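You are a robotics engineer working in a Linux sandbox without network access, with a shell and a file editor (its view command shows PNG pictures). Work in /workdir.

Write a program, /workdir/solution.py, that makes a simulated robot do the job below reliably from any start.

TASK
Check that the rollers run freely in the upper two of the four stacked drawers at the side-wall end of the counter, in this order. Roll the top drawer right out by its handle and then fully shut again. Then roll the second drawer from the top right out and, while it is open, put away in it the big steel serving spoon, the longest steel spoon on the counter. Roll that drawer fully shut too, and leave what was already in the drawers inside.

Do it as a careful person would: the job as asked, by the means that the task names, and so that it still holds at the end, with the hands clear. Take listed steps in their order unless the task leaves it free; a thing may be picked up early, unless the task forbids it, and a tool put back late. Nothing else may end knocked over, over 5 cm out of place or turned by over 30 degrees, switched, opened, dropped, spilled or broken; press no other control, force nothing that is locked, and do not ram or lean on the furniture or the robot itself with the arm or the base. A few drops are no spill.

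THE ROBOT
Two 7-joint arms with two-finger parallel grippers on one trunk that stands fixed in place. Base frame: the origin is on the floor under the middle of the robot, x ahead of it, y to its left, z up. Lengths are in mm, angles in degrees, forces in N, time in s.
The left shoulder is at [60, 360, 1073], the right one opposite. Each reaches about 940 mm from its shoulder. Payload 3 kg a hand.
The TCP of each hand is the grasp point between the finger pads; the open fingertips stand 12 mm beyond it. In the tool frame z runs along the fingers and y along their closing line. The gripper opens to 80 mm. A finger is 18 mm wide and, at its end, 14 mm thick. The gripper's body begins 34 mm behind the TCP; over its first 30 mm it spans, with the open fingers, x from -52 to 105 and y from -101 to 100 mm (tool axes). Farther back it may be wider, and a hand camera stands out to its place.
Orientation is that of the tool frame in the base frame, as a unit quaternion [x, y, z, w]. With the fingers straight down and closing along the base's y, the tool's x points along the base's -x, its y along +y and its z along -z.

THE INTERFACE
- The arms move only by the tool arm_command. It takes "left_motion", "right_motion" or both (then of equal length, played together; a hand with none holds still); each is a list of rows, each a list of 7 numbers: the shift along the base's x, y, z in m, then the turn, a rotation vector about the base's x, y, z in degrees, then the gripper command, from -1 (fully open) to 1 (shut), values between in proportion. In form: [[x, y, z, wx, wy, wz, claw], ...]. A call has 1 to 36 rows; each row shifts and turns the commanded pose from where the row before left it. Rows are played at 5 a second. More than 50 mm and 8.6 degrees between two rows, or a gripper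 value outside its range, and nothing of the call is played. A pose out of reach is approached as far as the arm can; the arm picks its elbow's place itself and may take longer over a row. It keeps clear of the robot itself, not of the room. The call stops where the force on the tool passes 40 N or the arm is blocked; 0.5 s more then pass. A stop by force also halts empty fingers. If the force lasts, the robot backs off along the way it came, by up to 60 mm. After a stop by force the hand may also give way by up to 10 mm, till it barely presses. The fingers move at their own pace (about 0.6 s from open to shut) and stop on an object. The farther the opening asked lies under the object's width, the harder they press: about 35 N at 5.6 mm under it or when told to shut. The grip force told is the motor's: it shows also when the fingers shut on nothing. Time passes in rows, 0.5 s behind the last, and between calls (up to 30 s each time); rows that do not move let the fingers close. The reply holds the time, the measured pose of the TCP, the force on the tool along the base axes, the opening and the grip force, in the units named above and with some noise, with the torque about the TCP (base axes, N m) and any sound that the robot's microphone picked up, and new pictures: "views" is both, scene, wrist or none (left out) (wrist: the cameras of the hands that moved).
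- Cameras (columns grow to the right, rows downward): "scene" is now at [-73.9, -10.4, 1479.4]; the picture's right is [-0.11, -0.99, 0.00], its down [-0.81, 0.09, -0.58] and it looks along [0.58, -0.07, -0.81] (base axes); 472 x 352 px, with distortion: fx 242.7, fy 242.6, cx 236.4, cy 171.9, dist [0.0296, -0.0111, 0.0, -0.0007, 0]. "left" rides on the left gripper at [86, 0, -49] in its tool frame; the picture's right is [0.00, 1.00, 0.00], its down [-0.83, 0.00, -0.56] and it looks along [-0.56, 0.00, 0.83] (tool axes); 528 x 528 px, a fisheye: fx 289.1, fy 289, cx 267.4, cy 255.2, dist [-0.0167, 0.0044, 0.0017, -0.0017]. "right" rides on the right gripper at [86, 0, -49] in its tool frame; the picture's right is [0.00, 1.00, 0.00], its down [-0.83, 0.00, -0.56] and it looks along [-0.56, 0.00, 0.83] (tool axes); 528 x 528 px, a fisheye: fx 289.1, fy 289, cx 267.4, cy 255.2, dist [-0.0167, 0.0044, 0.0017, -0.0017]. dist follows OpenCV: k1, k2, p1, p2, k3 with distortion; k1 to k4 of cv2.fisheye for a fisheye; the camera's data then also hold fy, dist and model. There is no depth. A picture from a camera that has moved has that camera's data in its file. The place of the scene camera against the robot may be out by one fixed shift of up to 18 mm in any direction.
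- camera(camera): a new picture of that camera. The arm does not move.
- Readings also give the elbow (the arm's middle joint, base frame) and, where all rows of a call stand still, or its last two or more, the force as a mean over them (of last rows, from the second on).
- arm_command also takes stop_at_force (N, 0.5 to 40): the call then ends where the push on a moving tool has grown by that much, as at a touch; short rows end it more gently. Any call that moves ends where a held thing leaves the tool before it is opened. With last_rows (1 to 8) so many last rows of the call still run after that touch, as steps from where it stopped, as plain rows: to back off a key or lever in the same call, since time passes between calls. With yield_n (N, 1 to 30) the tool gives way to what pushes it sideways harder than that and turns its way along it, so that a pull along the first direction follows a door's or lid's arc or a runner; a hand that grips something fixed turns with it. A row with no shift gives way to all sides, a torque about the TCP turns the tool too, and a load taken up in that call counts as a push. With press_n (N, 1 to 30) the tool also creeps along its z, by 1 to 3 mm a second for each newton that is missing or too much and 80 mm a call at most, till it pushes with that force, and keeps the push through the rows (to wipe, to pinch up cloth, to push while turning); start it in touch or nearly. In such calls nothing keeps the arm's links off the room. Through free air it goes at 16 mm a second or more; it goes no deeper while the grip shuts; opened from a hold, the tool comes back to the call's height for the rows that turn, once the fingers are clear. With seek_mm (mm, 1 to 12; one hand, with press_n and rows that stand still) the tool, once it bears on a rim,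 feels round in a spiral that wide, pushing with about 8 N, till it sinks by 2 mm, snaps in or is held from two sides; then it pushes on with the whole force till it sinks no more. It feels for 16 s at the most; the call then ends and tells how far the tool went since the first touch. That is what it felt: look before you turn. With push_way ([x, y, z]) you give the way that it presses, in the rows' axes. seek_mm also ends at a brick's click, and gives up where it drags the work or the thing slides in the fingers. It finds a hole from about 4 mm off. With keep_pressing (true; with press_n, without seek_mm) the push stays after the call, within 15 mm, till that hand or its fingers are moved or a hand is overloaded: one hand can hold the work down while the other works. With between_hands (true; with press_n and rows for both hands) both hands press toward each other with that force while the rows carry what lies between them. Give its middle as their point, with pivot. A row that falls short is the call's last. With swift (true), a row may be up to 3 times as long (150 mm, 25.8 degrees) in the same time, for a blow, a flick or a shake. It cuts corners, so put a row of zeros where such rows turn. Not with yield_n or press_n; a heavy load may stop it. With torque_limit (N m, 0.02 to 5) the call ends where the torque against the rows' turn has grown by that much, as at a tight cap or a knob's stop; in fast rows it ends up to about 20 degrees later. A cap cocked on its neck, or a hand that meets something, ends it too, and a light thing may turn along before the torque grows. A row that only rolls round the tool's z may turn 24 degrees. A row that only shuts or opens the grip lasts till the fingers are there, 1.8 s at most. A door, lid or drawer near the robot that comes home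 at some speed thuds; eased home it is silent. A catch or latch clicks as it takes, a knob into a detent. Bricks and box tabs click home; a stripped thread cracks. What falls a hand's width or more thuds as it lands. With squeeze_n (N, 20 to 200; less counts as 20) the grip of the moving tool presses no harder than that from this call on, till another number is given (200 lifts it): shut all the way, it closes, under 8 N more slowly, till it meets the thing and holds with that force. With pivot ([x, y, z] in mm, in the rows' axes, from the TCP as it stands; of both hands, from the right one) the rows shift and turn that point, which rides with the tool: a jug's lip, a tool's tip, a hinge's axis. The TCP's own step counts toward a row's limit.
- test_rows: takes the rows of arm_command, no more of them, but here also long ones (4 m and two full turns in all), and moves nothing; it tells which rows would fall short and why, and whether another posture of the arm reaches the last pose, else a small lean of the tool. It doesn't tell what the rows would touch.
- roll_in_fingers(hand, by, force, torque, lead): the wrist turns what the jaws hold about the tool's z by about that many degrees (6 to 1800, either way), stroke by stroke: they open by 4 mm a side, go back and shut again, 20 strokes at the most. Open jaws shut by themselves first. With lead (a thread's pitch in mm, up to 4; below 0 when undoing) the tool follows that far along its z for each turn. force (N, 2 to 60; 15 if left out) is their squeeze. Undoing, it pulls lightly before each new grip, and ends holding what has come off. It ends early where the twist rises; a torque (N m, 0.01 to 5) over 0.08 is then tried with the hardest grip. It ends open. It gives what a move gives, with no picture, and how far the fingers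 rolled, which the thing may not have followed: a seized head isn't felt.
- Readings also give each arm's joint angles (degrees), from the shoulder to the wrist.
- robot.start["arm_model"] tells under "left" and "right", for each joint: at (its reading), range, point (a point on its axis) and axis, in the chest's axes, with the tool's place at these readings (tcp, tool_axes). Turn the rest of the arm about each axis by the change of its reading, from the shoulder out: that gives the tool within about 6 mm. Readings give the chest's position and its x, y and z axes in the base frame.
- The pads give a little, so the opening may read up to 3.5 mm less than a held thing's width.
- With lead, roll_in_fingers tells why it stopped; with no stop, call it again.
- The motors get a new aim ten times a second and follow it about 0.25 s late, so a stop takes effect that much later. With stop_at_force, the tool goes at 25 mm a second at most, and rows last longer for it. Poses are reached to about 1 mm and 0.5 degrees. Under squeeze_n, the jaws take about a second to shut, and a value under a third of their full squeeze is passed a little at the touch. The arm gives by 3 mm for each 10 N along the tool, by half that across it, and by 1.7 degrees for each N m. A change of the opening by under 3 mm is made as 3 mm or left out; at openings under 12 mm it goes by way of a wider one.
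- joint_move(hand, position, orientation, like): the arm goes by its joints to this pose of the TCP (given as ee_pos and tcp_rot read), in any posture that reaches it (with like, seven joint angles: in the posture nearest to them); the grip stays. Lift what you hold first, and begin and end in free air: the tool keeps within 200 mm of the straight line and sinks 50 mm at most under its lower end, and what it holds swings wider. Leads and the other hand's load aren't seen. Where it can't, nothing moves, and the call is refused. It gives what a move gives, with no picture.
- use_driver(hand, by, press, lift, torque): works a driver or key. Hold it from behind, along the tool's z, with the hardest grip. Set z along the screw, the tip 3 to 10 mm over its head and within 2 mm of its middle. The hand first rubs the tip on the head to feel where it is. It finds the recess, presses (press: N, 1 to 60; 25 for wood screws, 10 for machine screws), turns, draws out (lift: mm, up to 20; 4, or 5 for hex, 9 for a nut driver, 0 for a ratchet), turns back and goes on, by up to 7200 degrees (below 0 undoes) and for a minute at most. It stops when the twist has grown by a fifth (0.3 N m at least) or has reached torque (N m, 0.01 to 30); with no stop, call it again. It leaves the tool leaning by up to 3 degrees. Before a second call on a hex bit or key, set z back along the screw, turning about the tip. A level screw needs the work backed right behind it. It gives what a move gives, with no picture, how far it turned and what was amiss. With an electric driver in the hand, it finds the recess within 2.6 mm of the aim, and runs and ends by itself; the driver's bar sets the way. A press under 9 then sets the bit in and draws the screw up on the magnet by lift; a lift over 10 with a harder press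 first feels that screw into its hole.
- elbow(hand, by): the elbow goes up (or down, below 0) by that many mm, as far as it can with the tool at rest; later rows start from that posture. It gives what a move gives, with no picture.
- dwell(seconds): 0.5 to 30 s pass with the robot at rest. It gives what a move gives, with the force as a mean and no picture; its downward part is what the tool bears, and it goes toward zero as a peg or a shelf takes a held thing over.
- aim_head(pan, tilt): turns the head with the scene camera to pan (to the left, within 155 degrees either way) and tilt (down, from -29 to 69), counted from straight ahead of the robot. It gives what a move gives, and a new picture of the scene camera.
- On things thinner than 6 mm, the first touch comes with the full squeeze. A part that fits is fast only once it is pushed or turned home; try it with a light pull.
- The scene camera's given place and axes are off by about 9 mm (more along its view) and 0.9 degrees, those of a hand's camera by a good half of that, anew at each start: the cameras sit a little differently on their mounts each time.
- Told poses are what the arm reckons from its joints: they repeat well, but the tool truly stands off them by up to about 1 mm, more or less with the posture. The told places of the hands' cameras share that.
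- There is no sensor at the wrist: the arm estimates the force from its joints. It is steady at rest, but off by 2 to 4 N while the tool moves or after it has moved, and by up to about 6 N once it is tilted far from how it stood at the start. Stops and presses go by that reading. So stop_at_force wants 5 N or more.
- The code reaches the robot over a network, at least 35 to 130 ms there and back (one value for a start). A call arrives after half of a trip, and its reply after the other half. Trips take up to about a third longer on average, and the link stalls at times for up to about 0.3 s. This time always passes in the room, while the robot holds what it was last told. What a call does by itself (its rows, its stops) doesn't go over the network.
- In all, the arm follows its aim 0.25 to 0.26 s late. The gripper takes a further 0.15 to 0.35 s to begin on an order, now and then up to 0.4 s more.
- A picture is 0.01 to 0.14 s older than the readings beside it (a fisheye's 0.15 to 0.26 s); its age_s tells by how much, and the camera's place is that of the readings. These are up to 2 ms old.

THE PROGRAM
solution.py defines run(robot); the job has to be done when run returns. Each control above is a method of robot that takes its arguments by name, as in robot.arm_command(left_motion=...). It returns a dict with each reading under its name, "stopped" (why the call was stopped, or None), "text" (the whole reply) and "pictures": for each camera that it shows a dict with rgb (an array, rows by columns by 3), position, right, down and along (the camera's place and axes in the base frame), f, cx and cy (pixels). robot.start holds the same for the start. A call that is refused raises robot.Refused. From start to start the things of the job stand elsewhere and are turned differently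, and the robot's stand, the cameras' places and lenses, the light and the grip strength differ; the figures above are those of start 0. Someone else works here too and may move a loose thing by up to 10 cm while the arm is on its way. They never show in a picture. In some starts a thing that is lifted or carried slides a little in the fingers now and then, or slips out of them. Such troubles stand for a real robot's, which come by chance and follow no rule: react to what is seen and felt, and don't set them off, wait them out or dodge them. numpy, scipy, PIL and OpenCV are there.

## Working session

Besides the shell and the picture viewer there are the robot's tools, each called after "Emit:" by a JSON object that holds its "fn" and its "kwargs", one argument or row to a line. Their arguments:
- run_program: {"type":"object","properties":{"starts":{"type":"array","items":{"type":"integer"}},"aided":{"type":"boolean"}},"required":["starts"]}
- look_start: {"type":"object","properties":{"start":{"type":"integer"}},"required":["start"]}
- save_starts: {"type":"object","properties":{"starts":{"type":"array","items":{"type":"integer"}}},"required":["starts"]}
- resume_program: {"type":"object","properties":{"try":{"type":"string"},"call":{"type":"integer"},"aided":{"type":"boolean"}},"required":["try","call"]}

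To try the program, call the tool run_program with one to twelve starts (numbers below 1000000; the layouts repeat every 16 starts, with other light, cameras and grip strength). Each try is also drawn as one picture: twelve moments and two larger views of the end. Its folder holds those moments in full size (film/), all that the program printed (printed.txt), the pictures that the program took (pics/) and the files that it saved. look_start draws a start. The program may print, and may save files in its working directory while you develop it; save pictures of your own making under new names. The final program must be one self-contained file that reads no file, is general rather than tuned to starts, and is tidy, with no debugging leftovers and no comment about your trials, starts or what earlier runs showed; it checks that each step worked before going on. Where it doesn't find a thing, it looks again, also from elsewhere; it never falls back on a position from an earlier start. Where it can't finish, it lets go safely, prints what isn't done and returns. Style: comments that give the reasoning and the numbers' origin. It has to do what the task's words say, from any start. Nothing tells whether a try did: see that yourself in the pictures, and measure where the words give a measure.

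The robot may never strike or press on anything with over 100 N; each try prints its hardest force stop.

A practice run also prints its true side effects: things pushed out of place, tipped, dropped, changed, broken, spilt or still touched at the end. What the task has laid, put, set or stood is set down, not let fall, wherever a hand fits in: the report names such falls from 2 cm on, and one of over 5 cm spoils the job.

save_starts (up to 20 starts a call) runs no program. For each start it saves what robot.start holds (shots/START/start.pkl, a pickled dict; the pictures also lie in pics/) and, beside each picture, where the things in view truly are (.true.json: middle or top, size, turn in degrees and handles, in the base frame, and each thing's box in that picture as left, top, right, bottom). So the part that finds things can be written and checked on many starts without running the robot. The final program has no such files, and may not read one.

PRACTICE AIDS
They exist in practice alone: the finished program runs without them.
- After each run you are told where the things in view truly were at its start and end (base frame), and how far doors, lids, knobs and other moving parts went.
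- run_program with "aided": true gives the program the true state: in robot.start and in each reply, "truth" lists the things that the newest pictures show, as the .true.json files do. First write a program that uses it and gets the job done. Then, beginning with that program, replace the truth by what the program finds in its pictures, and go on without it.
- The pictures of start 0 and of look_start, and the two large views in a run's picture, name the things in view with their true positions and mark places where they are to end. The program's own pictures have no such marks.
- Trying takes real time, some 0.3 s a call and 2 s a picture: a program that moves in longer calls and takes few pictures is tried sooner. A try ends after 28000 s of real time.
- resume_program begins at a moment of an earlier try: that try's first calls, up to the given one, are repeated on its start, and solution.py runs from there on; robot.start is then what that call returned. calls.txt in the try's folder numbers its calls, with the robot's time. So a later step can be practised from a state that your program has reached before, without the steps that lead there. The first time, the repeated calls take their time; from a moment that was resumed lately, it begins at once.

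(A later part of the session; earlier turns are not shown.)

```bash
cd /workdir && ls -la . src w runs && cat src/10_model.py src/20_motion.py
```

```text
.:
total 36
drwxr-xr-x  8 agent agent 4096 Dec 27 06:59 .
drwxr-xr-x 22 root  root  4096 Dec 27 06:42 ..
drwxr-xr-x  2 agent agent 4096 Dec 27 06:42 pics
drwxr-xr-x 14 agent agent 4096 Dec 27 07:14 runs
drwxr-xr-x 18 agent agent 4096 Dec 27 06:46 shots
-rw-r--r--  1 agent agent 1060 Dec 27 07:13 solution.py
drwxr-xr-x  2 agent agent 4096 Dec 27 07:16 src
drwxr-xr-x  3 agent agent 4096 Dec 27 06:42 start0
drwxr-xr-x  2 agent agent 4096 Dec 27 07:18 w

runs:
total 56
drwxr-xr-x 14 agent agent 4096 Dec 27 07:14 .
drwxr-xr-x  8 agent agent 4096 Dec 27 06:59 ..
drwxr-xr-x  4 agent agent 4096 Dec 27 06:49 002_start0
drwxr-xr-x  4 agent agent 4096 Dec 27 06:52 003_start1
drwxr-xr-x  4 agent agent 4096 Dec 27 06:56 004_start9
drwxr-xr-x  4 agent agent 4096 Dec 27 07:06 005_start0
drwxr-xr-x  4 agent agent 4096 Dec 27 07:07 005_start1
drwxr-xr-x  4 agent agent 4096 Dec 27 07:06 005_start2
drwxr-xr-x  4 agent agent 4096 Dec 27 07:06 005_start5
drwxr-xr-x  4 agent agent 4096 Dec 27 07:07 005_start7
drwxr-xr-x  4 agent agent 4096 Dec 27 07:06 005_start8
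drwxr-xr-x  3 agent agent 4096 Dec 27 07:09 006_start5
drwxr-xr-x  4 agent agent 4096 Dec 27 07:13 007_start5
drwxr-xr-x  4 agent agent 4096 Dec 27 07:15 008_start5

src:
total 44
drwxr-xr-x 2 agent agent 4096 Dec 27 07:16 .
drwxr-xr-x 8 agent agent 4096 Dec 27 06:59 ..
-rw-r--r-- 1 agent agent 6598 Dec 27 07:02 10_model.py
-rw-r--r-- 1 agent agent 8574 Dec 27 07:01 20_motion.py
-rw-r--r-- 1 agent agent 3468 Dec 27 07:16 30_view.py
-rw-r--r-- 1 agent agent 6242 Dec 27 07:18 40_stack.py
-rw-r--r-- 1 agent agent 3762 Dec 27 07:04 dev_a.py

w:
total 16528
drwxr-xr-x 2 agent agent    4096 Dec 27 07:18 .
drwxr-xr-x 8 agent agent    4096 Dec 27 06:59 ..
-rw-r--r-- 1 agent agent     607 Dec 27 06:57 a.py
-rw-r--r-- 1 agent agent     230 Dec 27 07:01 dry.py
-rw-r--r-- 1 agent agent    2383 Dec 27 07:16 fake.py
-rw-r--r-- 1 agent agent    1502 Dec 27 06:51 feas.py
-rw-r--r-- 1 agent agent    3825 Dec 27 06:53 kin.py
-rw-r--r-- 1 agent agent    2710 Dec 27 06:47 lib.py
-rw-r--r-- 1 agent agent 5642498 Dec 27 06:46 m_left.png
-rw-r--r-- 1 agent agent 6735579 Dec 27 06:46 m_right.png
-rw-r--r-- 1 agent agent 3992106 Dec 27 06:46 m_scene.png
-rw-r--r-- 1 agent agent     720 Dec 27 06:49 mo.py
-rw-r--r-- 1 agent agent     393 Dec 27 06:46 mont.py
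-rw-r--r-- 1 agent agent  476639 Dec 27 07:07 o.png
-rw-r--r-- 1 agent agent    1368 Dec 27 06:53 plan.py
-rw-r--r-- 1 agent agent    1663 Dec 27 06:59 plan2.py
-rw-r--r-- 1 agent agent     999 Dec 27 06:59 plan3.py
-rw-r--r-- 1 agent agent    1255 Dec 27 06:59 plan4.py
-rw-r--r-- 1 agent agent    1562 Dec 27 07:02 plan5.py
-rw-r--r-- 1 agent agent     479 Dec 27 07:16 t_coarse.py
-rw-r--r-- 1 agent agent    1349 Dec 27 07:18 t_fine.py
import itertools
from collections import namedtuple

import cv2
import numpy as np
from scipy import ndimage, optimize
from scipy.spatial.transform import Rotation

UP = np.array([0.0, 0.0, 1.0])

# The furniture, in mm, measured in hand-camera pictures and by touch. It is given in the
# stack's own axes: a along the counter toward the side wall, n out of the drawers, z up,
# with the origin on the floor under the middle of the handle bars.
HANDLE_Z = (797.0, 653.0, 509.0, 406.0)
TRAVEL = 475.0
FRONT_N = -28.0
FRONT_HALF = (285.0, 70.0)
COUNTER_N, COUNTER_Z = -14.0, 905.0
WALL_A = 290.0

# The robot's own deck (a plate that carries both arms), measured in head-camera pictures.
DECK = (-220.0, -490.0, 712.0), (170.0, 490.0, 740.0)


# One leg of a path: the pose at its end, how far the two drawers are out by then (None: as
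# they stand now) and how far the elbow is swung up on the way.
Leg = namedtuple("Leg", "position orientation slid rise", defaults=(None, 0.0))


class Trouble(Exception):
    """A step could not be done; the message says which."""


def unit(v):
    return v / np.linalg.norm(v, axis=-1, keepdims=True)


def turn(axis, degrees):
    return Rotation.from_rotvec(np.asarray(axis) * degrees, degrees=True).as_matrix()


def tool_axes(z, x):
    """The tool orientation with the fingers along z and the camera on the side of x."""
    z = unit(z)
    x = unit(x - z * (x @ z))
    return np.stack([x, np.cross(z, x), z], 1)


def box_distance(points, low, high):
    out = np.maximum(np.array(low) - points, points - np.array(high))
    return np.linalg.norm(np.maximum(out, 0), axis=-1) + np.minimum(out.max(-1), 0)


class Stack:
    """Where the stack of drawers stands in the base frame."""

    def __init__(self, x, y, heading):
        self.place = np.array([x, y, heading])
        self.origin = np.array([x, y, 0.0])
        self.n = np.array([np.cos(heading), np.sin(heading), 0.0])
        self.a = np.cross(self.n, UP)
        self.axes = np.stack([self.a, self.n, UP])

    def point(self, local):
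        return self.origin + np.asarray(local, float) @ self.axes

    def local(self, points):
        return (np.asarray(points, float) - self.origin) @ self.axes.T


class ArmModel:
    """Kinematics of one arm and balls that cover its links, for many postures at once."""

    def __init__(self, model, chest):
        self.zero, self.limits = np.radians(model["at"]), np.radians(model["range"])
        self.points, self.axes = np.array(model["point"]) + chest, unit(np.array(model["axis"]))
        self.tcp = np.array(model["tcp"]) + chest
        self.tool = Rotation.from_matrix(np.array(model["tool_axes"]).T).as_matrix()
        self.cross = np.cross(np.eye(3)[None], self.axes[:, None])
        p, axis, down = self.points, self.axes, self.tool[:, 2]
        upper = unit(p[2] - p[1])
        fore = axis[4] * np.sign(axis[4] @ (p[4] - p[3]))
        bulge = axis[5] * np.sign(axis[5] @ np.cross(down, p[4] - p[6]))
        wrist_top = p[6] - down * ((p[6] - p[4]) @ down)
        # (joint that carries it, centre, radius); sizes from pictures of the arms and hands.
        balls = [(1, p[1] + d * upper, 62) for d in (100, 170, 240)]
        balls += [(3, p[3] + d * axis[3], 58) for d in (-60, 0, 60)]
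        balls += [(4, p[4] - d * fore + side * bulge, r) for d, side, r in (
            (290, 0, 60), (220, 0, 60), (150, 70, 45), (80, 85, 40), (0, 80, 52), (0, 20, 55))]
        balls += [(5, wrist_top + d * down, 48) for d in (-35, 15)] + [(6, wrist_top + 70 * down, 50)]
        hand = [(0, y, -52, 21) for y in (-83, -42, 0, 42, 83)]
        hand += [(0, y, -85, 28) for y in (-72, -30, 30, 72)] + [(0, y, -122, 32) for y in (-55, 55)]
        hand += [(88, 0, -53, 21), (55, 0, -78, 12), (-40, 0, -50, 17), (-40, 0, -72, 17)]
        balls += [(6, self.tcp + self.tool @ ball[:3], ball[3]) for ball in hand]
        self.link, self.centres, self.radii = (np.array(column) for column in zip(*balls))

    def _frames(self, q):
        rot, shift = np.tile(np.eye(3), (len(q), 1, 1)), np.zeros((len(q), 3))
        rots, shifts = [], []
        for i, k in enumerate(self.cross):
            angle = (q[:, i] - self.zero[i])[:, None, None]
            step = np.eye(3) + np.sin(angle) * k + (1 - np.cos(angle)) * (k @ k)
            shift = shift + np.einsum("nij,nj->ni", rot, self.points[i] - step @ self.points[i])
            rot = rot @ step
            rots.append(rot)
            shifts.append(shift)
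        return np.stack(rots, 1), np.stack(shifts, 1)

    def balls(self, q):
        rots, shifts = self._frames(q)
        return np.einsum("nkij,kj->nki", rots[:, self.link], self.centres) + shifts[:, self.link]

    def follow(self, q, position, orientation, rise):
        """The postures that a small step to these poses leads to, and the miss in mm.

        The robot's controller takes the least joint motion, and so does this. With a rise,
        the elbow is also swung up by that many mm in the way that leaves the tool at rest.
        """
        lever = 300.0  # mm that weigh as much as a radian
        for iteration in range(4):
            rots, shifts = self._frames(q)
            tcp = rots[:, 6] @ self.tcp + shifts[:, 6]
            rest = orientation @ (rots[:, 6] @ self.tool).transpose(0, 2, 1)
            twist = (rest - rest.transpose(0, 2, 1))[:, (2, 0, 1), (1, 2, 0)] / 2
            error = np.concatenate([(position - tcp) / lever, twist], 1)
            axes = np.einsum("nkij,kj->nki", rots, self.axes)
            pivots = np.einsum("nkij,kj->nki", rots, self.points) + shifts
            jac = np.concatenate([np.cross(axes, tcp[:, None] - pivots) / lever, axes], 2)
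            gram = jac.transpose(0, 2, 1) @ jac + 2e-4 * np.eye(6)
            step = (jac @ np.linalg.solve(gram, error[..., None]))[..., 0]
            if iteration == 0 and rise.any():
                idle = np.linalg.svd(jac)[0][..., 6]
                lift = (np.cross(axes, pivots[:, 3:4] - pivots)[..., 2] * idle)[:, :3].sum(1)
                # Near the top of its circle the elbow gains little for much swing, and stops there.
                step += idle * np.clip(rise * lift / (lift ** 2 + 20.0 ** 2), -0.15, 0.15)[:, None]
            q = q + np.clip(step, -0.3, 0.3)
        return q, lever * np.linalg.norm(error, axis=1)

    def slack(self, q):
        """Degrees left to the nearest joint limit, or to the stretched elbow at 27 degrees."""
        to_limits = np.minimum(q - self.limits[:, 0], self.limits[:, 1] - q).min(1)
        return np.degrees(np.minimum(to_limits, q[:, 3] - np.radians(27)))


class Hand:
    """One arm: its readings, rehearsal of moves against the room, and the moves themselves."""

    def __init__(self, job, name):
        self.job, self.name = job, name
        start = job.robot.start
        self.model = ArmModel(start["arm_model"][name], np.array(start["chest position"]))
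        self.claw = -1.0

    def reading(self, what):
        return np.array(self.job.state[f"{self.name}_{what}"], float)

    @property
    def position(self):
        return self.reading("ee_pos")

    @property
    def orientation(self):
        return Rotation.from_quat(self.reading("tcp_rot")).as_matrix()

    @property
    def joints(self):
        return np.radians(self.reading("joint angles"))

    def clearance(self, q, slid):
        """The least gap in mm between the arm and the room or the rest of the robot."""
        model, balls = self.model, self.model.balls(q)
        local = self.job.stack.local(balls)
        far, (half_width, half_height) = 3000, FRONT_HALF
        gaps = [WALL_A - local[..., 0], box_distance(balls, *DECK),
                box_distance(local, (-far, -far, COUNTER_Z - 37), (far, COUNTER_N, COUNTER_Z)),
                box_distance(local, (-far, -far, 0), (far, FRONT_N, COUNTER_Z))]
        for z, out in zip(HANDLE_Z, slid):
            front = FRONT_N + out
            if out:
                gaps += [box_distance(local, (low, -far, z - half_height), (high, front, z + top))
                         for low, high, top in ((-half_width, -250, 50), (250, half_width, 50), (-250, 250, -55))]
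                gaps.append(box_distance(local, (-half_width, front - 35, z - half_height),
                                         (half_width, front, z + half_height)))
            gaps.append(box_distance(local, (-72, front, z - 6), (72, out + 3, z + 6)))
        for hand in self.job.hands.values():
            shoulder = hand.model.points[0]
            post = box_distance(balls, shoulder - 333 * UP, shoulder) - 80
            gaps.append(np.where(model.link >= 4, post, far) if hand is self else post)
            if hand is not self:
                others = hand.model.balls(hand.joints[None])[0]
                apart = np.sqrt(np.maximum((balls ** 2).sum(-1)[..., None] + (others ** 2).sum(-1)
                                           - 2 * balls @ others.T, 0))
                gaps.append((apart - hand.model.radii).min(-1) - 20)
        return (np.min(gaps, 0) - model.radii).min(1)

    def rehearse(self, paths):
        """Rates paths of equally many legs from where the arm stands; -inf where one fails.

        A path is as good as its tightest place: gaps count up to 30 mm and joint slack up to
        18 degrees. Length, and time spent near things, break the ties.
        """
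        count = len(paths)
        q, alive = np.tile(self.joints, (count, 1)), np.arange(count)
        gap, slack, cost = np.full(count, np.inf), np.full(count, np.inf), np.zeros(count)
        position, orientation = np.tile(self.position, (count, 1)), np.tile(self.orientation, (count, 1, 1))
        slid = np.array(self.job.slid)
        for legs in zip(*paths):
            goal, goal_orientation, goal_slid, rise = (np.array(column) for column in zip(*legs))
            goal_slid = slid if goal_slid[0] is None else goal_slid[0]
            swing = Rotation.from_matrix(goal_orientation @ orientation.transpose(0, 2, 1)).as_rotvec()
            length = np.max([np.linalg.norm(goal - position, axis=1) / 35,
                             np.linalg.norm(swing, axis=1) / 0.15, np.abs(rise) / 15], 0)
            steps = int(length[alive].max()) + 1
            for t in np.arange(1, steps + 1) / steps:
                aim = Rotation.from_rotvec(t * swing[alive]).as_matrix() @ orientation[alive]
                q[alive], miss = self.model.follow(
                    q[alive], (position + t * (goal - position))[alive], aim, rise[alive] / steps)
                here = np.where(miss < 3, self.clearance(q[alive], slid + t * (goal_slid - slid)), -1)
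                gap[alive] = np.minimum(gap[alive], here)
                slack[alive] = np.minimum(slack[alive], self.model.slack(q[alive]))
                cost[alive] += length[alive] / steps * (0.05 + np.clip(60 - here, 0, 60) / 300)
                alive = alive[(gap[alive] > 0) & (slack[alive] > 0)]
                if not len(alive):
                    return np.full(count, -np.inf)
            position, orientation, slid = goal, goal_orientation, goal_slid
        merit = np.full(count, -np.inf)
        merit[alive] = (np.minimum(gap, 30) + 1.5 * np.minimum(slack, 18) - cost)[alive]
        self.dbg = (gap, slack, q)  #DEV
        return merit

    def vias(self, goal, count):
        """Poses by which to go to a goal: the halfway pose, then ever wider detours."""
        swing = Rotation.from_matrix(goal.orientation @ self.orientation.T).as_rotvec()
        angle, dice = np.linalg.norm(swing), self.job.dice
        for k in range(count):
            spread = min(k / 4, 1.0)
            # A wrist near its limit may have to roll the long way round.
            way = swing * (1 - 2 * np.pi / angle) if angle > 1.7 and k % 2 else swing
            detour = self.job.stack.point(dice.uniform((-130, -40, -40), (80, 180, 160))) - self.job.stack.origin
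            share = 0.5 + spread * dice.uniform(-0.5, 0.5)
            part = Rotation.from_rotvec(spread * dice.normal(0, 0.25, 3)) * Rotation.from_rotvec(way / 2)
            yield Leg(self.position + share * (goal.position - self.position) + spread * detour,
                      part.as_matrix() @ self.orientation)

    def plan(self, options, tries=8):
        """The best of options (penalty, legs), each tried by several ways to its first leg.

        Returns its merit, its index and its legs with the way there in front.
        """
        paths = [(i, [via, *legs]) for i, (_, legs) in enumerate(options) for via in self.vias(legs[0], tries)]
        merit = self.rehearse([legs for _, legs in paths]) - [options[i][0] for i, _ in paths]
        best = int(np.argmax(merit))
        if np.isfinite(merit[best]): self.job.log('plan', self.name, paths[best][0], 'merit %.0f gap %.0f slack %.0f' % (merit[best], self.dbg[0][best], self.dbg[1][best]), np.isfinite(merit).sum(), len(merit))  #DEV
        return merit[best], *paths[best]

    def travel(self, options, what, legs=1, speed=180.0):
        """Goes by the best way through the first legs of the best option; returns its index."""
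        for tries in (max(4, 120 // len(options)), max(16, 600 // len(options))):
            merit, index, path = self.plan(options, tries)
            if merit > 25:
                break
        if not np.isfinite(merit):
            raise Trouble(f"the {self.name} arm has no clear way to {what}")
        for leg in path[:legs + 1]:
            if leg.rise:
                self.job.state = self.job.robot.elbow(hand=self.name, by=float(leg.rise))
            elif stopped := self.move(leg.position, leg.orientation, speed):
                raise Trouble(f"the {self.name} arm was stopped on its way to {what}: {stopped}")
        self.job.log('at', what, self.job.stack.local(self.position).round(), np.degrees(self.joints).round(), 'miss %.1f' % np.linalg.norm(self.position - path[legs].position))  #DEV
        return index

    def command(self, rows, **options):
        reply = self.job.robot.arm_command(**{f"{self.name}_motion": rows}, **options)
        self.job.state = reply
        return reply

    def move(self, position, orientation=None, speed=150.0, **options):
        """Goes straight to a pose; returns why it was stopped, if it was."""
        shift = position - self.position
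        swing = np.zeros(3) if orientation is None else Rotation.from_matrix(
            orientation @ self.orientation.T).as_rotvec(degrees=True)
        count = int(max(np.linalg.norm(shift) / (speed / 5), np.linalg.norm(swing) / (speed / 22))) + 1
        row = [*(shift / count / 1000).tolist(), *(swing / count).tolist(), self.claw]
        for done in range(0, count, 36):
            stopped = self.command([row] * min(36, count - done), **options)["stopped"]
            if stopped:
                return stopped
        return None

    def set_opening(self, width):
        self.claw = 1 - width / 40
        self.command([[0] * 6 + [self.claw]] * 4)
        return float(self.reading("gripper_width"))

    def picture(self):
        self.job.state = self.job.robot.dwell(seconds=0.5)
        return self.job.robot.camera(camera=self.name)["pictures"][self.name]
```

```bash
cd /workdir && cat src/30_view.py src/40_stack.py src/dev_a.py
```

```text
class View:
    """A picture with its camera; mounts holds the correction found for each camera's seat."""

    def __init__(self, name, picture, state, mounts):
        self.name, self.picture, self.mounts = name, picture, mounts
        self.told = np.array([picture[key] for key in ("right", "down", "along")], float)
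        self.rgb = np.asarray(picture["rgb"], np.float32)
        # Logarithms turn brightness and colour cast, which vary, into plain offsets.
        self.light = np.log(self.rgb.mean(2) + 8)
        self.tool = None
        if name != "scene":
            self.tool = (np.array(state[f"{name}_ee_pos"], float),
                         Rotation.from_quat(state[f"{name}_tcp_rot"]).as_matrix(),
                         float(state[f"{name}_gripper_width"]))

    def pose(self, mount=None):
        """The camera's place and axes; a mount is a shift (mm) and a turn (degrees) in its own axes."""
        mount = self.mounts[self.name] if mount is None else mount
        return self.picture["position"] + mount[:3] @ self.told, turn(mount[3:], 1).T @ self.told

    def sample(self, image, points, smooth=cv2.INTER_LINEAR):
        """The image's values at points of the base frame, and which of them are in sight."""
        eye, axes = self.pose()
        x, y, z = np.moveaxis((points - eye) @ axes.T, -1, 0)
        k, fisheye = self.picture["dist"], self.picture["model"] == "fisheye"
        off_axis = np.arctan2(np.hypot(x, y), z)
        if fisheye:
            scale = off_axis * np.polyval([k[3], k[2], k[1], k[0], 1], off_axis ** 2) / (np.hypot(x, y) + 1e-9)
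            u, v = x * scale, y * scale
        else:
            x, y = x / np.maximum(z, 1), y / np.maximum(z, 1)
            r2 = x * x + y * y
            scale = np.polyval([k[4], k[1], k[0], 1], r2)
            u = x * scale + 2 * k[2] * x * y + k[3] * (r2 + 2 * x * x)
            v = y * scale + 2 * k[3] * x * y + k[2] * (r2 + 2 * y * y)
        column = np.clip(self.picture["cx"] + self.picture["f"] * u, -9, 9999).astype(np.float32)
        row = np.clip(self.picture["cy"] + self.picture["fy"] * v, -9, 9999).astype(np.float32)
        height, width = self.light.shape
        # The fisheye's image circle ends a little beyond 1 rad from its axis.
        seen = (off_axis < 1.0) & (column > 1) & (column < width - 2) & (row > 1) & (row < height - 2)
        if self.tool:
            seen &= ~self._behind_hand(eye, points)
        return cv2.remap(image, column, row, smooth, borderMode=cv2.BORDER_REPLICATE), seen

    def _behind_hand(self, eye, points):
        """Whether the sight line meets a finger or the gripper's body, with 6 mm to spare."""
        tcp, axes, opening = self.tool
        eye, points = (eye - tcp) @ axes, (points - tcp) @ axes
        hidden = np.zeros(points.shape[:-1], bool)
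        for face in (15, -15):
            share = (eye[0] - face) / np.maximum(eye[0] - points[..., 0], 1e-3)
            _, y, z = np.moveaxis(eye + share[..., None] * (points - eye), -1, 0)
            aside = np.abs(y) - opening / 2
            hidden |= (share < 1) & ((z < -27) | ((z < 18) & (aside > -6) & (aside < 32)))
        return hidden


def plane(stack_or_none, first, second, z):
    """A level grid of points, in the stack's axes or, without one, in the base frame."""
    points = np.stack([*np.meshgrid(first, second), np.full((len(second), len(first)), z)], -1)
    return stack_or_none.point(points) if stack_or_none else points


def handle_line():
    """Points (a, n) on a handle's middle line, 8 mm apart, and its direction at each."""
    corners = np.array([(0, 0), (30, -0.5), (55, -2), (66, -6), (73, -15), (76, -26)], float)
    corners = np.concatenate([corners[:0:-1] * (-1, 1), corners])
    run = np.concatenate([[0], np.cumsum(np.linalg.norm(np.diff(corners, axis=0), axis=1))])
    steps = np.linspace(0, run[-1], 23)
    line = np.stack([np.interp(steps, run, column) for column in corners.T], 1)
    return line, unit(np.gradient(line, axis=0))


def search_stack(views, near=None):
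    """Where in reach four light handles stand one over another on a dark ground, and how clearly.

    Each picture is laid onto the four handles' levels. Only the stack's handles fall on one
    spot in all four, so a level's vote is capped and no single handle can win.
    """
    cell = 5.0
    xs, ys, headings = np.arange(0, 1250, cell), np.arange(-1100, 1100, cell), np.arange(0, 360, 5)
    if near:
        xs, ys = (np.arange(-220, 220, cell) + middle for middle in near.place[:2])
        headings = np.degrees(near.place[2]) + np.arange(-12, 13, 2)
    levels = np.zeros((len(HANDLE_Z), len(ys), len(xs)), np.float32)
    for view in views:
        # Wider than a bar appears: 3 px to the head, up to 12 px to a hand.
        size = 7 if view.name == "scene" else 19
        ridge = cv2.morphologyEx(cv2.GaussianBlur(view.light, (0, 0), 0.7), cv2.MORPH_TOPHAT, np.ones((size, size)))
        ridge = np.minimum(ridge, 0.8) * (1.0 if view.name == "scene" else 0.5)
        for level, z in zip(levels, HANDLE_Z):
            values, seen = view.sample(ridge, plane(None, xs, ys, z))
            level += values * seen
    best, (line, _) = (-np.inf, None), handle_line()
    for heading in np.radians(headings):
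        stack, kernel = Stack(0, 0, heading), np.zeros((51, 51), np.float32)
        for beside, weight in ((0, 1.0), (-28, -0.5), (28, -0.5)):
            cells = np.round(stack.point(np.c_[line + (0, beside), 0 * line[:, 0]])[:, :2] / cell).astype(int) + 25
            np.add.at(kernel, (cells[:, 1], cells[:, 0]), weight / len(line))
        kernel = cv2.GaussianBlur(kernel, (0, 0), 1.0)
        score = sum(np.sqrt(np.maximum(cv2.filter2D(level, -1, kernel), 0) + 0.02) - np.sqrt(0.02) for level in levels)
        # The robot stands in front of the drawers, not in the cupboard.
        score[xs * stack.n[0] + ys[:, None] * stack.n[1] > -250] = 0
        row, column = np.unravel_index(np.argmax(score), score.shape)
        if score[row, column] > best[0]:
            best = score[row, column], Stack(xs[column], ys[row], heading)
    return best


def sight_handles(view, stack, slid, reach):
    """Finds the handles within reach (mm) of where they are expected in a view.

    Returns, for each point found, its place in the stack's axes and the plane of sight that
    holds the bar there, as a normal in the camera's axes.
    """
    line, way = handle_line()
    local = np.concatenate([np.c_[line + (0, out), np.full(len(line), z)] for z, out in zip(HANDLE_Z, (*slid, 0, 0))])
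    points, way = stack.point(local), np.tile(way, (len(HANDLE_Z), 1)) @ stack.axes[:2]
    eye, axes = view.pose()
    across = np.cross(way, unit(points - eye))
    offsets = np.arange(-reach - 14, reach + 14.1, 0.5)
    strips = points[:, None] + offsets[:, None] * unit(across)[:, None]
    profile, seen = view.sample(view.light, strips)
    # Glints are cut off, so that the bar's outline counts and not where the lamp is.
    profile = np.minimum(profile, np.percentile(profile, 30, axis=1, keepdims=True) + 0.7)
    inside = ndimage.uniform_filter1d(profile, 22, axis=1)  # the bar is 11 mm thick
    flank = ndimage.uniform_filter1d(profile, 10, axis=1)
    contrast = (inside - (np.roll(flank, 18, 1) + np.roll(flank, -18, 1)) / 2)[:, 28:-28]
    peak = np.argmax(contrast, 1)
    found = strips[np.arange(len(points)), peak + 28]
    under_counter = stack.local(eye + (points - eye) * ((COUNTER_Z - eye[2]) / (points - eye)[:, 2:]))[:, 1] < COUNTER_N + 5
    good = ((contrast.max(1) > 0.15) & (peak > 0) & (peak < contrast.shape[1] - 1) & seen[np.arange(len(points)), peak + 28]
            & (np.linalg.norm(across, axis=1) > 0.4) & ~(under_counter & (eye[2] > COUNTER_Z)))
    return local[good], unit(np.cross(way, found - eye))[good] @ axes.T


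def fit_stack(views, stack, mounts):
    """Fits the stack's place and the cameras' mounts to all (view, slid) pairs together.

    A mount's error turns with the hand and the stack does not, so views from hands that are
    turned differently tell the two apart. Returns the stack and the points that fit per view.
    """
    names = sorted({view.name for view, _ in views})
    # How far a mount may be out along one axis, in mm and degrees, from the robot's data sheet.
    spread = np.concatenate([[12, 12, 14, 0.7, 0.7, 0.7] if name == "scene" else [3, 3, 4, 0.35, 0.35, 0.35] for name in names])
    for reach in (24, 14, 8, 6):
        sightings = [sight_handles(view, stack, slid, reach) for view, slid in views]

        def misses(x):
            trial, trial_mounts, parts = Stack(*x[:3]), dict(zip(names, x[3:].reshape(-1, 6))), []
            for (view, _), (local, normals) in zip(views, sightings):
                eye, axes = view.pose(trial_mounts[view.name])
                rays = (trial.point(local) - eye) @ axes.T
                # Shading shifts a bar's seeming middle by a mm or two, blur by a pixel.
                noise = np.hypot(1.5, np.linalg.norm(rays, axis=1) / view.picture["f"])
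                parts.append((rays * normals).sum(1) / noise)
            return parts

        def cost(x):
            miss = np.concatenate(misses(x))
            tamed = np.sign(miss) * np.sqrt(np.log1p(miss ** 2))  # strays count little
            return np.concatenate([tamed, x[3:] / spread, (x[:3] - stack.place) / (50, 50, 0.2)])

        first = np.concatenate([stack.place, *(mounts[name] for name in names)])
        x = optimize.least_squares(cost, first, x_scale=np.r_[5, 5, 0.02, spread], max_nfev=25).x
        stack = Stack(*x[:3])
        mounts.update(zip(names, x[3:].reshape(-1, 6)))
    return stack, [int((np.abs(miss) < 1).sum()) for miss in misses(x)]


class Job:
    def __init__(self, robot):
        self.robot, self.state, self.slid = robot, robot.start, [0.0, 0.0]
        self.dice = np.random.default_rng(0)
        self.hands = {name: Hand(self, name) for name in ("left", "right")}

    def log(self, *a): print(self.state.get('time_s'), *a, file=open('log.txt', 'a'))

    def grips(self, drawer, travel):
        st, z = self.stack, HANDLE_Z[drawer]
        out = np.eye(2)[drawer] * travel
        options = []
        for pitch, yaw, along, side, rise in itertools.product((0, 8, 16), (-30, -15, 0, 15, 30), (-45, 0, 45), (1, -1), (0, 10, 25, 100)):
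            if abs(yaw) > 15 and not (yaw * side < 0 < yaw * along):
                continue
            back = turn(st.a, pitch) @ turn(UP, -yaw) @ st.n
            R = tool_axes(-back, side * st.a)
            at = lambda n: st.point((along, n, z))
            options.append((abs(yaw) / 10 + abs(along) / 25 + 2.0 * (rise > 0), [Leg(at(70), R), Leg(at(70), R, None, rise), Leg(at(0), R), Leg(at(travel), R, out), Leg(at(0), R, (0, 0))]))
        return options

    def run(self):
        T = {t['name']: t for t in self.robot.start['truth']}
        h = np.array(T['top drawer']['handles'][0]); n = unit(np.array(T['top drawer']['axis']))
        st = self.stack = Stack(*(h + 6 * n)[:2], np.arctan2(n[1], n[0]))
        L, R = self.hands['left'], self.hands['right']
        cor = st.point((-285, FRONT_N, 0)); trav = min(475, (cor[0] - 170) / max(-st.n[0], 1e-6) + 15)
        for roll in (-30, 30):
            R.travel([(abs(a + 60) / 20 + abs(z - 1000) / 20, [Leg(st.point((a, 110, z)), tool_axes(-UP, turn(UP, roll) @ st.n))]) for a in (-60, -120, -180) for z in (1000, 940)], 'look')
            R.picture()
        def spoon_view(a, n, roll):
            R.travel([(0, [Leg(st.point((a, n, 1130)), tool_axes(-UP + tilt * st.a, turn(UP, roll) @ st.n))]) for tilt in (0, 0.3)], 'spoon view')
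            R.picture()
        spoon_view(-150, -130, 0)
        spoon_view(-250, -130, 80)
        m = {k: H.plan(self.grips(1, trav), 3)[0] for k, H in self.hands.items()}
        D = self.hands[max(m, key=m.get)]
        if D is L:
            D.travel([(0, [Leg(st.point((0, 150, 950)), tool_axes(-UP, st.n))])], 'look'); D.picture()
        for k in (0, 1):
            D.set_opening(40)
            o = self.grips(k, trav); i = D.travel(o, 'handle', 2); legs = o[i][1]; D.picture(); self.log('rise', legs[1].rise, D.rehearse([legs[2:]]), D.dbg[:2])
            D.move(legs[2].position, speed=80); w = D.set_opening(0)
            D.move(D.position + (trav - 40) * st.n, speed=120)
            s = D.move(D.position + 80 * st.n, speed=25, stop_at_force=15)
            self.slid[k] = st.local(D.position)[1]
            self.log('out', w, self.slid, s, D.reading('contact_force') @ st.axes.T)
            if k == 1:
                if D is R:
                    D.set_opening(40); D.move(D.position + 30 * st.n); back = Leg(D.position, D.orientation); 
                    D.set_opening(80)
                for a, nn, z, roll in ((-60, 0.45, 900, 0), (0, 0.45, 850, 90), (0, 0.4, 850, -90)):
                    try:
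                        R.travel([(abs(da) / 20, [Leg(st.point((a + da, nn * self.slid[1], z)), tool_axes(-UP, turn(UP, roll) @ st.n))]) for da in (0, -60, -120)], 'drawer view'); R.picture()
                    except Trouble as e: self.log(e)
                return
            D.move(D.position - (self.slid[k] - 20) * st.n, speed=120)
            s = D.move(D.position - 40 * st.n, speed=25, stop_at_force=15)
            self.slid[k] = 0.0
            self.log('in', st.local(D.position), s, self.state.get('heard'))
            D.set_opening(40); D.move(D.position + 70 * st.n)


def run(robot):
    Job(robot).run()
```

```bash
cd /workdir && cat w/lib.py w/fake.py w/dry.py w/mo.py w/t_fine.py; nproc; free -g
```

```text
import pickle,json,numpy as np,cv2
def project(p,P):
    P=np.asarray(P,float); d=P-np.asarray(p['position'])
    x=d@np.asarray(p['right']); y=d@np.asarray(p['down']); z=d@np.asarray(p['along'])
    k=p['dist']
    if p['model']=='fisheye':
        r=np.hypot(x,y)+1e-9; th=np.arctan2(r,z); t2=th*th
        td=th*(1+t2*(k[0]+t2*(k[1]+t2*(k[2]+t2*k[3]))))
        u=td*x/r; v=td*y/r
        bad=th>1.3
    else:
        bad=z<1
        z=np.maximum(z,1); a=x/z;b=y/z; r2=a*a+b*b
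        bad=bad|(r2>3)
        s=1+r2*(k[0]+r2*(k[1]+r2*k[4]))
        u=a*s+2*k[2]*a*b+k[3]*(r2+2*a*a); v=b*s+k[2]*(r2+2*b*b)+2*k[3]*a*b
    uv=np.stack([p['cx']+p['f']*u,p['cy']+p['fy']*v],-1)
    uv[bad]=-100
    return uv
def ray(p,uv):
    uv=np.asarray(uv,float).reshape(-1,1,2)
    K=np.array([[p['f'],0,p['cx']],[0,p['fy'],p['cy']],[0,0,1]])
    if p['model']=='fisheye': n=cv2.fisheye.undistortPoints(uv,K,np.asarray(p['dist'],float))
    else: n=cv2.undistortPoints(uv,K,np.asarray(p['dist'],float))
    n=n.reshape(-1,2)
    d=n[:,:1]*np.asarray(p['right'])+n[:,1:]*np.asarray(p['down'])+np.asarray(p['along'])
    return d/np.linalg.norm(d,axis=1,keepdims=True)
def truth(s):
    T={}
    for c in ['scene','right','left']:
        for t in json.load(open(f'/workdir/shots/{s}/pics/000_{c}.true.json'))['things']: T[t['name']]=t
    return T
def kframe(T):
    h=np.array(T['top drawer']['handles'][0]); n=np.array(T['top drawer']['axis']); n/=np.linalg.norm(n)
    a=np.array([n[1],-n[0],0])   # toward the wall
    return np.array([h[0],h[1],0]),a,n
def start(s): return pickle.load(open(f'/workdir/shots/{s}/start.pkl','rb'))
def rect(p,o,e1,e2,r1,r2,step):
    A,B=np.meshgrid(np.arange(r1[0],r1[1],step),np.arange(r2[0],r2[1],step))
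    P=o+A[...,None]*e1+B[...,None]*e2
    uv=project(p,P).astype(np.float32)
    return cv2.remap(p['rgb'],uv[...,0],uv[...,1],cv2.INTER_CUBIC)
def grid(im,r1,r2,step,d=100):
    im=im.copy()
    for a in range(int(np.ceil(r1[0]/d))*d,int(r1[1]),d):
        x=int((a-r1[0])/step); cv2.line(im,(x,0),(x,8),(255,255,0),1); cv2.putText(im,str(a),(x-10,20),0,0.35,(255,255,0),1)
        for b in range(int(np.ceil(r2[0]/d))*d,int(r2[1]),d):
            y=int((b-r2[0])/step); cv2.drawMarker(im,(x,y),(255,255,0),cv2.MARKER_CROSS,5)
    for b in range(int(np.ceil(r2[0]/d))*d,int(r2[1]),d):
        y=int((b-r2[0])/step); cv2.putText(im,str(b),(2,y+4),0,0.35,(255,255,0),1)
    return im
def gam(im,g=0.6): return (255*(im/255.)**g).astype(np.uint8)
def save(n,im): cv2.imwrite(n,im[:,:,::-1])
def loadpic(f):
    p=json.load(open(f[:-4]+'.json')); p['rgb']=cv2.imread(f)[:,:,::-1].copy()
    for k in ['position','right','down','along','dist']: p[k]=np.array(p[k],float)
    return p
"""offline stand-in: kinematics only"""
import sys,glob; sys.path.insert(0,'/workdir/w')
from lib import *
def load(files):
    ns={}; exec(compile(''.join(open(f).read() for f in files),'sol','exec'),ns); return type('M',(),ns),ns
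from scipy.spatial.transform import Rotation as Rot
class Fake:
    def __init__(s,k,ns):
        s.start=start(k); s.start['truth']=list(truth(k).values()); s.st=dict(s.start); s.ns=ns
        s.m={h:ns['ArmModel'](s.start['arm_model'][h],np.array(s.start['chest position'])) for h in('left','right')}
    def _set(s,h,q,p,R):
        s.st=dict(s.st); s.st.update({h+'_joint angles':np.degrees(q[0]),h+'_ee_pos':p,h+'_tcp_rot':Rot.from_matrix(R).as_quat()}); return s.st
    def _get(s,h): return np.radians(s.st[h+'_joint angles'])[None],np.array(s.st[h+'_ee_pos']),Rot.from_quat(s.st[h+'_tcp_rot']).as_matrix()
    def arm_command(s,left_motion=None,right_motion=None,**k):
        h='left' if left_motion else 'right'; q,p,R=s._get(h); rows=left_motion or right_motion
        if 'stop_at_force' in k: rows=rows[:len(rows)//2]
        for r in rows:
            p=p+np.array(r[:3])*1000; R=Rot.from_rotvec(r[3:6],degrees=True).as_matrix()@R
            q,e=s.m[h].follow(q,p[None],R[None],np.zeros(1))
        return s._set(h,q,p,R)
    def elbow(s,hand,by):
        q,p,R=s._get(hand)
        for i in range(8): q,e=s.m[hand].follow(q,p[None],R[None],np.array([by/8]))
        return s._set(hand,q,p,R)
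    def dwell(s,**k): return s.st
    def camera(s,camera): return s.st
def sview(ns,S,name,mounts): return ns['View'](name,S['pictures'][name],S,mounts)
def fview(ns,f,mounts,width=80):
    """view from a saved picture; tool pose from the nominal mount"""
    p=loadpic(f); name=f[:-4].split('_')[-1]; st={}
    if name!='scene':
        C=np.array([p['right'],p['down'],p['along']]).T; M=np.array([[0,1,0],[-.8264,0,-.563],[-.563,0,.8264]]).T
        R=Rot.from_matrix(C@M.T).as_matrix(); st={name+'_ee_pos':p['position']-R@[86,0,-49],name+'_tcp_rot':Rot.from_matrix(R).as_quat(),name+'_gripper_width':width}
    return ns['View'](name,p,st,mounts)
def zm(): return {k:np.zeros(6) for k in('scene','left','right')}
def tstack(ns,k):
    o,a,n=kframe(truth(k%16)); return ns['Stack'](*(o+1.5*n)[:2],np.arctan2(n[1],n[0]))
def err(st,T): return np.r_[T.local(st.origin)[:2],np.degrees((st.place[2]-T.place[2]+np.pi)%(2*np.pi)-np.pi)].round(1)
from fake import *
M,ns=load(['../solution.py']); np.set_printoptions(linewidth=200,suppress=True)
for k in map(int,sys.argv[1:]):
    print('==',k)
    try: ns['run'](Fake(k,ns))
    except ns['Trouble'] as e: print('TROUBLE',e)
import sys,cv2,numpy as np
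# usage: mo.py out cols scale gamma files...
out,cols,sc,g=sys.argv[1],int(sys.argv[2]),float(sys.argv[3]),float(sys.argv[4])
ims=[]
for f in sys.argv[5:]:
    im=cv2.imread(f); im=cv2.resize(im,None,fx=sc,fy=sc,interpolation=cv2.INTER_AREA if sc<1 else cv2.INTER_CUBIC)
    im=(255*(im/255.)**g).astype(np.uint8)
    cv2.putText(im,f.split('/')[-3][-9:]+' '+f.split('/')[-1][:-4] if f.count('/')>1 else f,(3,14),0,0.45,(0,255,255),1); ims.append(im)
H=max(i.shape[0] for i in ims);W=max(i.shape[1] for i in ims)
rows=(len(ims)+cols-1)//cols; M=np.zeros((rows*H,cols*W,3),np.uint8)
for k,i in enumerate(ims): M[k//cols*H:k//cols*H+i.shape[0],k%cols*W:k%cols*W+i.shape[1]]=i
cv2.imwrite(out,M)
from fake import *
import time,os,collections
M,ns=load(['../src/10_model.py','../src/30_view.py','../src/40_stack.py']); np.set_printoptions(linewidth=200,suppress=True)
RES=[]
for k in (0,1,2,5,7,8):
    F=sorted(glob.glob(f'../runs/005_start{k}/pics/*t.png'))[2:]; m=zm(); T=tstack(ns,k)
    idx=[0,1,4,5,6] if k!=7 else [0,1,4,5]
    V=[fview(ns,F[i],m,80 if j<len(idx)-2 else 40) for j,i in enumerate(idx)]
    sc,st=ns['search_stack'](V[:1],ns['Stack'](*(T.place+[40,-30,.1]))); out=['%.2f'%sc,err(st,T)]
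    for j in range(1,len(V)+1):
        st,cnt=ns['fit_stack']([(v,(0,0)) for v in V[:j]],st,m); out.append(err(st,T))
    print(k,*out,cnt); print('     ',m['right'].round(1),m['left'].round(1))
    for v in V:
        loc,nr=ns['sight_handles'](v,st,(0,0),6); eye,ax=v.pose(); N=nr@ax
        RES+= [(*l,*(n@st.axes.T),(st.point(l)-eye)@n) for l,n in zip(loc,N)]
RES=np.array(RES); RES=RES[np.abs(RES[:,6])<5]
for z in ns['HANDLE_Z']:
    r=RES[(RES[:,2]==z)&(np.abs(RES[:,0])<45)]; print(z,len(r),np.linalg.lstsq(r[:,4:6],-r[:,6],rcond=None)[0].round(2))
for a in np.unique(np.abs(RES[:,0]).round(1)):
    r=RES[(np.abs(RES[:,0]).round(1)==a)&(RES[:,2]>450)]; A=r[:,3:6]*np.c_[np.sign(r[:,0]+1e-9),np.ones((len(r),2))]
    print(a,r[0,1].round(1),len(r),np.linalg.solve(A.T@A+0.1*np.eye(3),-A.T@r[:,6]).round(1),r[:,6].std().round(1))
2
               total        used        free      shared  buff/cache   available
Mem:               3           0           3           0           0           3
Swap:              0           0           0
```

```bash
cd /workdir && ls runs/005_start0/pics runs/005_start8/pics runs/005_start7/pics; cat runs/005_start0/log.txt; cat shots/0/pics/000_scene.true.json | head -c 5000; python3 w/mo.py w/o.png 3 1 0.8 $(ls runs/005_start0/pics/*right.png | tail -7)
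```

```text
runs/005_start0/pics:
000_left.json
000_left.png
000_right.json
000_right.png
000_scene.json
000_scene.png
005_right.json
005_right.png
010_right.json
010_right.png
014_right.json
014_right.png
019_right.json
019_right.png
024_left.json
024_left.png
031_left.json
031_left.png
050_left.json
050_left.png
061_right.json
061_right.png
066_right.json
066_right.png
071_right.json
071_right.png

runs/005_start7/pics:
000_left.json
000_left.png
000_right.json
000_right.png
000_scene.json
000_scene.png
005_right.json
005_right.png
010_right.json
010_right.png
014_right.json
014_right.png
019_right.json
019_right.png
027_right.json
027_right.png
046_right.json
046_right.png
061_right.json
061_right.png
066_right.json
066_right.png
071_right.json
071_right.png

runs/005_start8/pics:
000_left.json
000_left.png
000_right.json
000_right.png
000_scene.json
000_scene.png
005_right.json
005_right.png
009_right.json
009_right.png
014_right.json
014_right.png
019_right.json
019_right.png
024_left.json
024_left.png
032_left.json
032_left.png
050_left.json
050_left.png
061_right.json
061_right.png
066_right.json
066_right.png
071_right.json
071_right.png
0.0 plan right 4 merit 43 gap 148 slack 13 114 120
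4.2 at look [-180.  110.  999.] [  9.  -7.  25. 137.   4.  49. 106.] miss 0.8
5.3 plan right 0 merit 56 gap 148 slack 20 113 120
9.7 at look [ -60.  110. 1000.] [ 17.  14.  20. 113.  -6.  55.  55.] miss 0.1
10.8 plan right 0 merit 57 gap 149 slack 61 118 120
14.1 at spoon view [-150. -131. 1129.] [  4.   8.   8. 100.  -1.  72.  57.] miss 1.3
15.3 plan right 0 merit 57 gap 255 slack 56 120 120
19.1 at spoon view [-250. -130. 1130.] [  1.  -7.   4. 118.   0.  69. -30.] miss 0.3
20.2 plan left 152 merit 43 gap 25 slack 23 92 720
20.2 plan left 0 merit 56 gap 31 slack 36 112 120
27.6 at look [  0. 151. 950.] [ 15.  14.  17. 120.  -6.  47. -10.] miss 0.9
30.6 plan left 72 merit 44 gap 26 slack 20 114 960
38.8 at handle [ 45.  70. 796.] [-22.  62.  41. 110. 117.  52. -94.] miss 0.6
39.9 rise 0 [48.22831921] (array([25.72151234]), array([19.60915058]))
50.6 out 11.3 [np.float64(447.9625535217635), 0.0] stopped in row 9 (left hand): the force on the tool changed by as much as was asked; the commanded pose now lies on the row's line, as far along as the tool got [-0.56568542  1.83847763 -4.        ]
57.1 in [ 4.48305699e+01 -2.01724394e-01  7.96600000e+02] stopped in row 8 (left hand): the force on the tool changed by as much as was asked; the commanded pose now lies on the row's line, as far along as the tool got click
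61.6 plan left 234 merit 42 gap 25 slack 24 152 960
68.7 at handle [ 45.  69. 654.] [ -0.  69.  22.  96. 123.  48. -83.] miss 1.2
69.8 rise 25 [47.16778193] (array([24.76652936]), array([23.71932524]))
80.4 out 11.3 [0.0, np.float64(447.32615741869563)] stopped in row 10 (left hand): the force on the tool changed by as much as was asked; the commanded pose now lies on the row's line, as far along as the tool got [-2.33345238  0.6363961   0.9       ]
80.4 plan right 0 merit 56 gap 120 slack 22 120 120
85.6 at drawer view [-60. 202. 900.] [ 26.  22.  19. 118. -11.  43.  97.] miss 1.1
86.7 plan right 0 merit 56 gap 111 slack 26 115 120
91.7 at drawer view [  0. 201. 850.] [ 17.  39.  31. 103. -28.  46.  17.] miss 0.7
92.8 plan right 0 merit 56 gap 89 slack 44 60 120
98.9 at drawer view [ -1. 179. 850.] [  -6.   54.   58.  101.  -54.   57. -151.] miss 0.7
{"time_s": 0.0, "things": [{"name": "top drawer", "centre": [841.0, -222.0, 779.0], "handles": [[667.0, -47.0, 797.0]], "moves": "slides", "axis": [-0.71, 0.71, 0.0], "now": 0.0, "shut_open": [0.0, 475.0], "box": [180, 79, 305, 163]}, {"name": "second drawer", "centre": [841.0, -222.0, 635.0], "handles": [[667.0, -47.0, 653.0]], "moves": "slides", "axis": [-0.71, 0.71, 0.0], "now": 0.0, "shut_open": [0.0, 475.0], "box": [185, 99, 299, 183]}, {"name": "serving spoon", "centre": [688.0, -243.0, 916.0], "size": [268.0, 57.0, 21.0], "yaw": 62.0, "tilt": 0, "foot_top_z": [905.0, 927.0], "handles": [[671.0, -276.0, 915.0]], "box": [245, 75, 316, 99]}]}
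```

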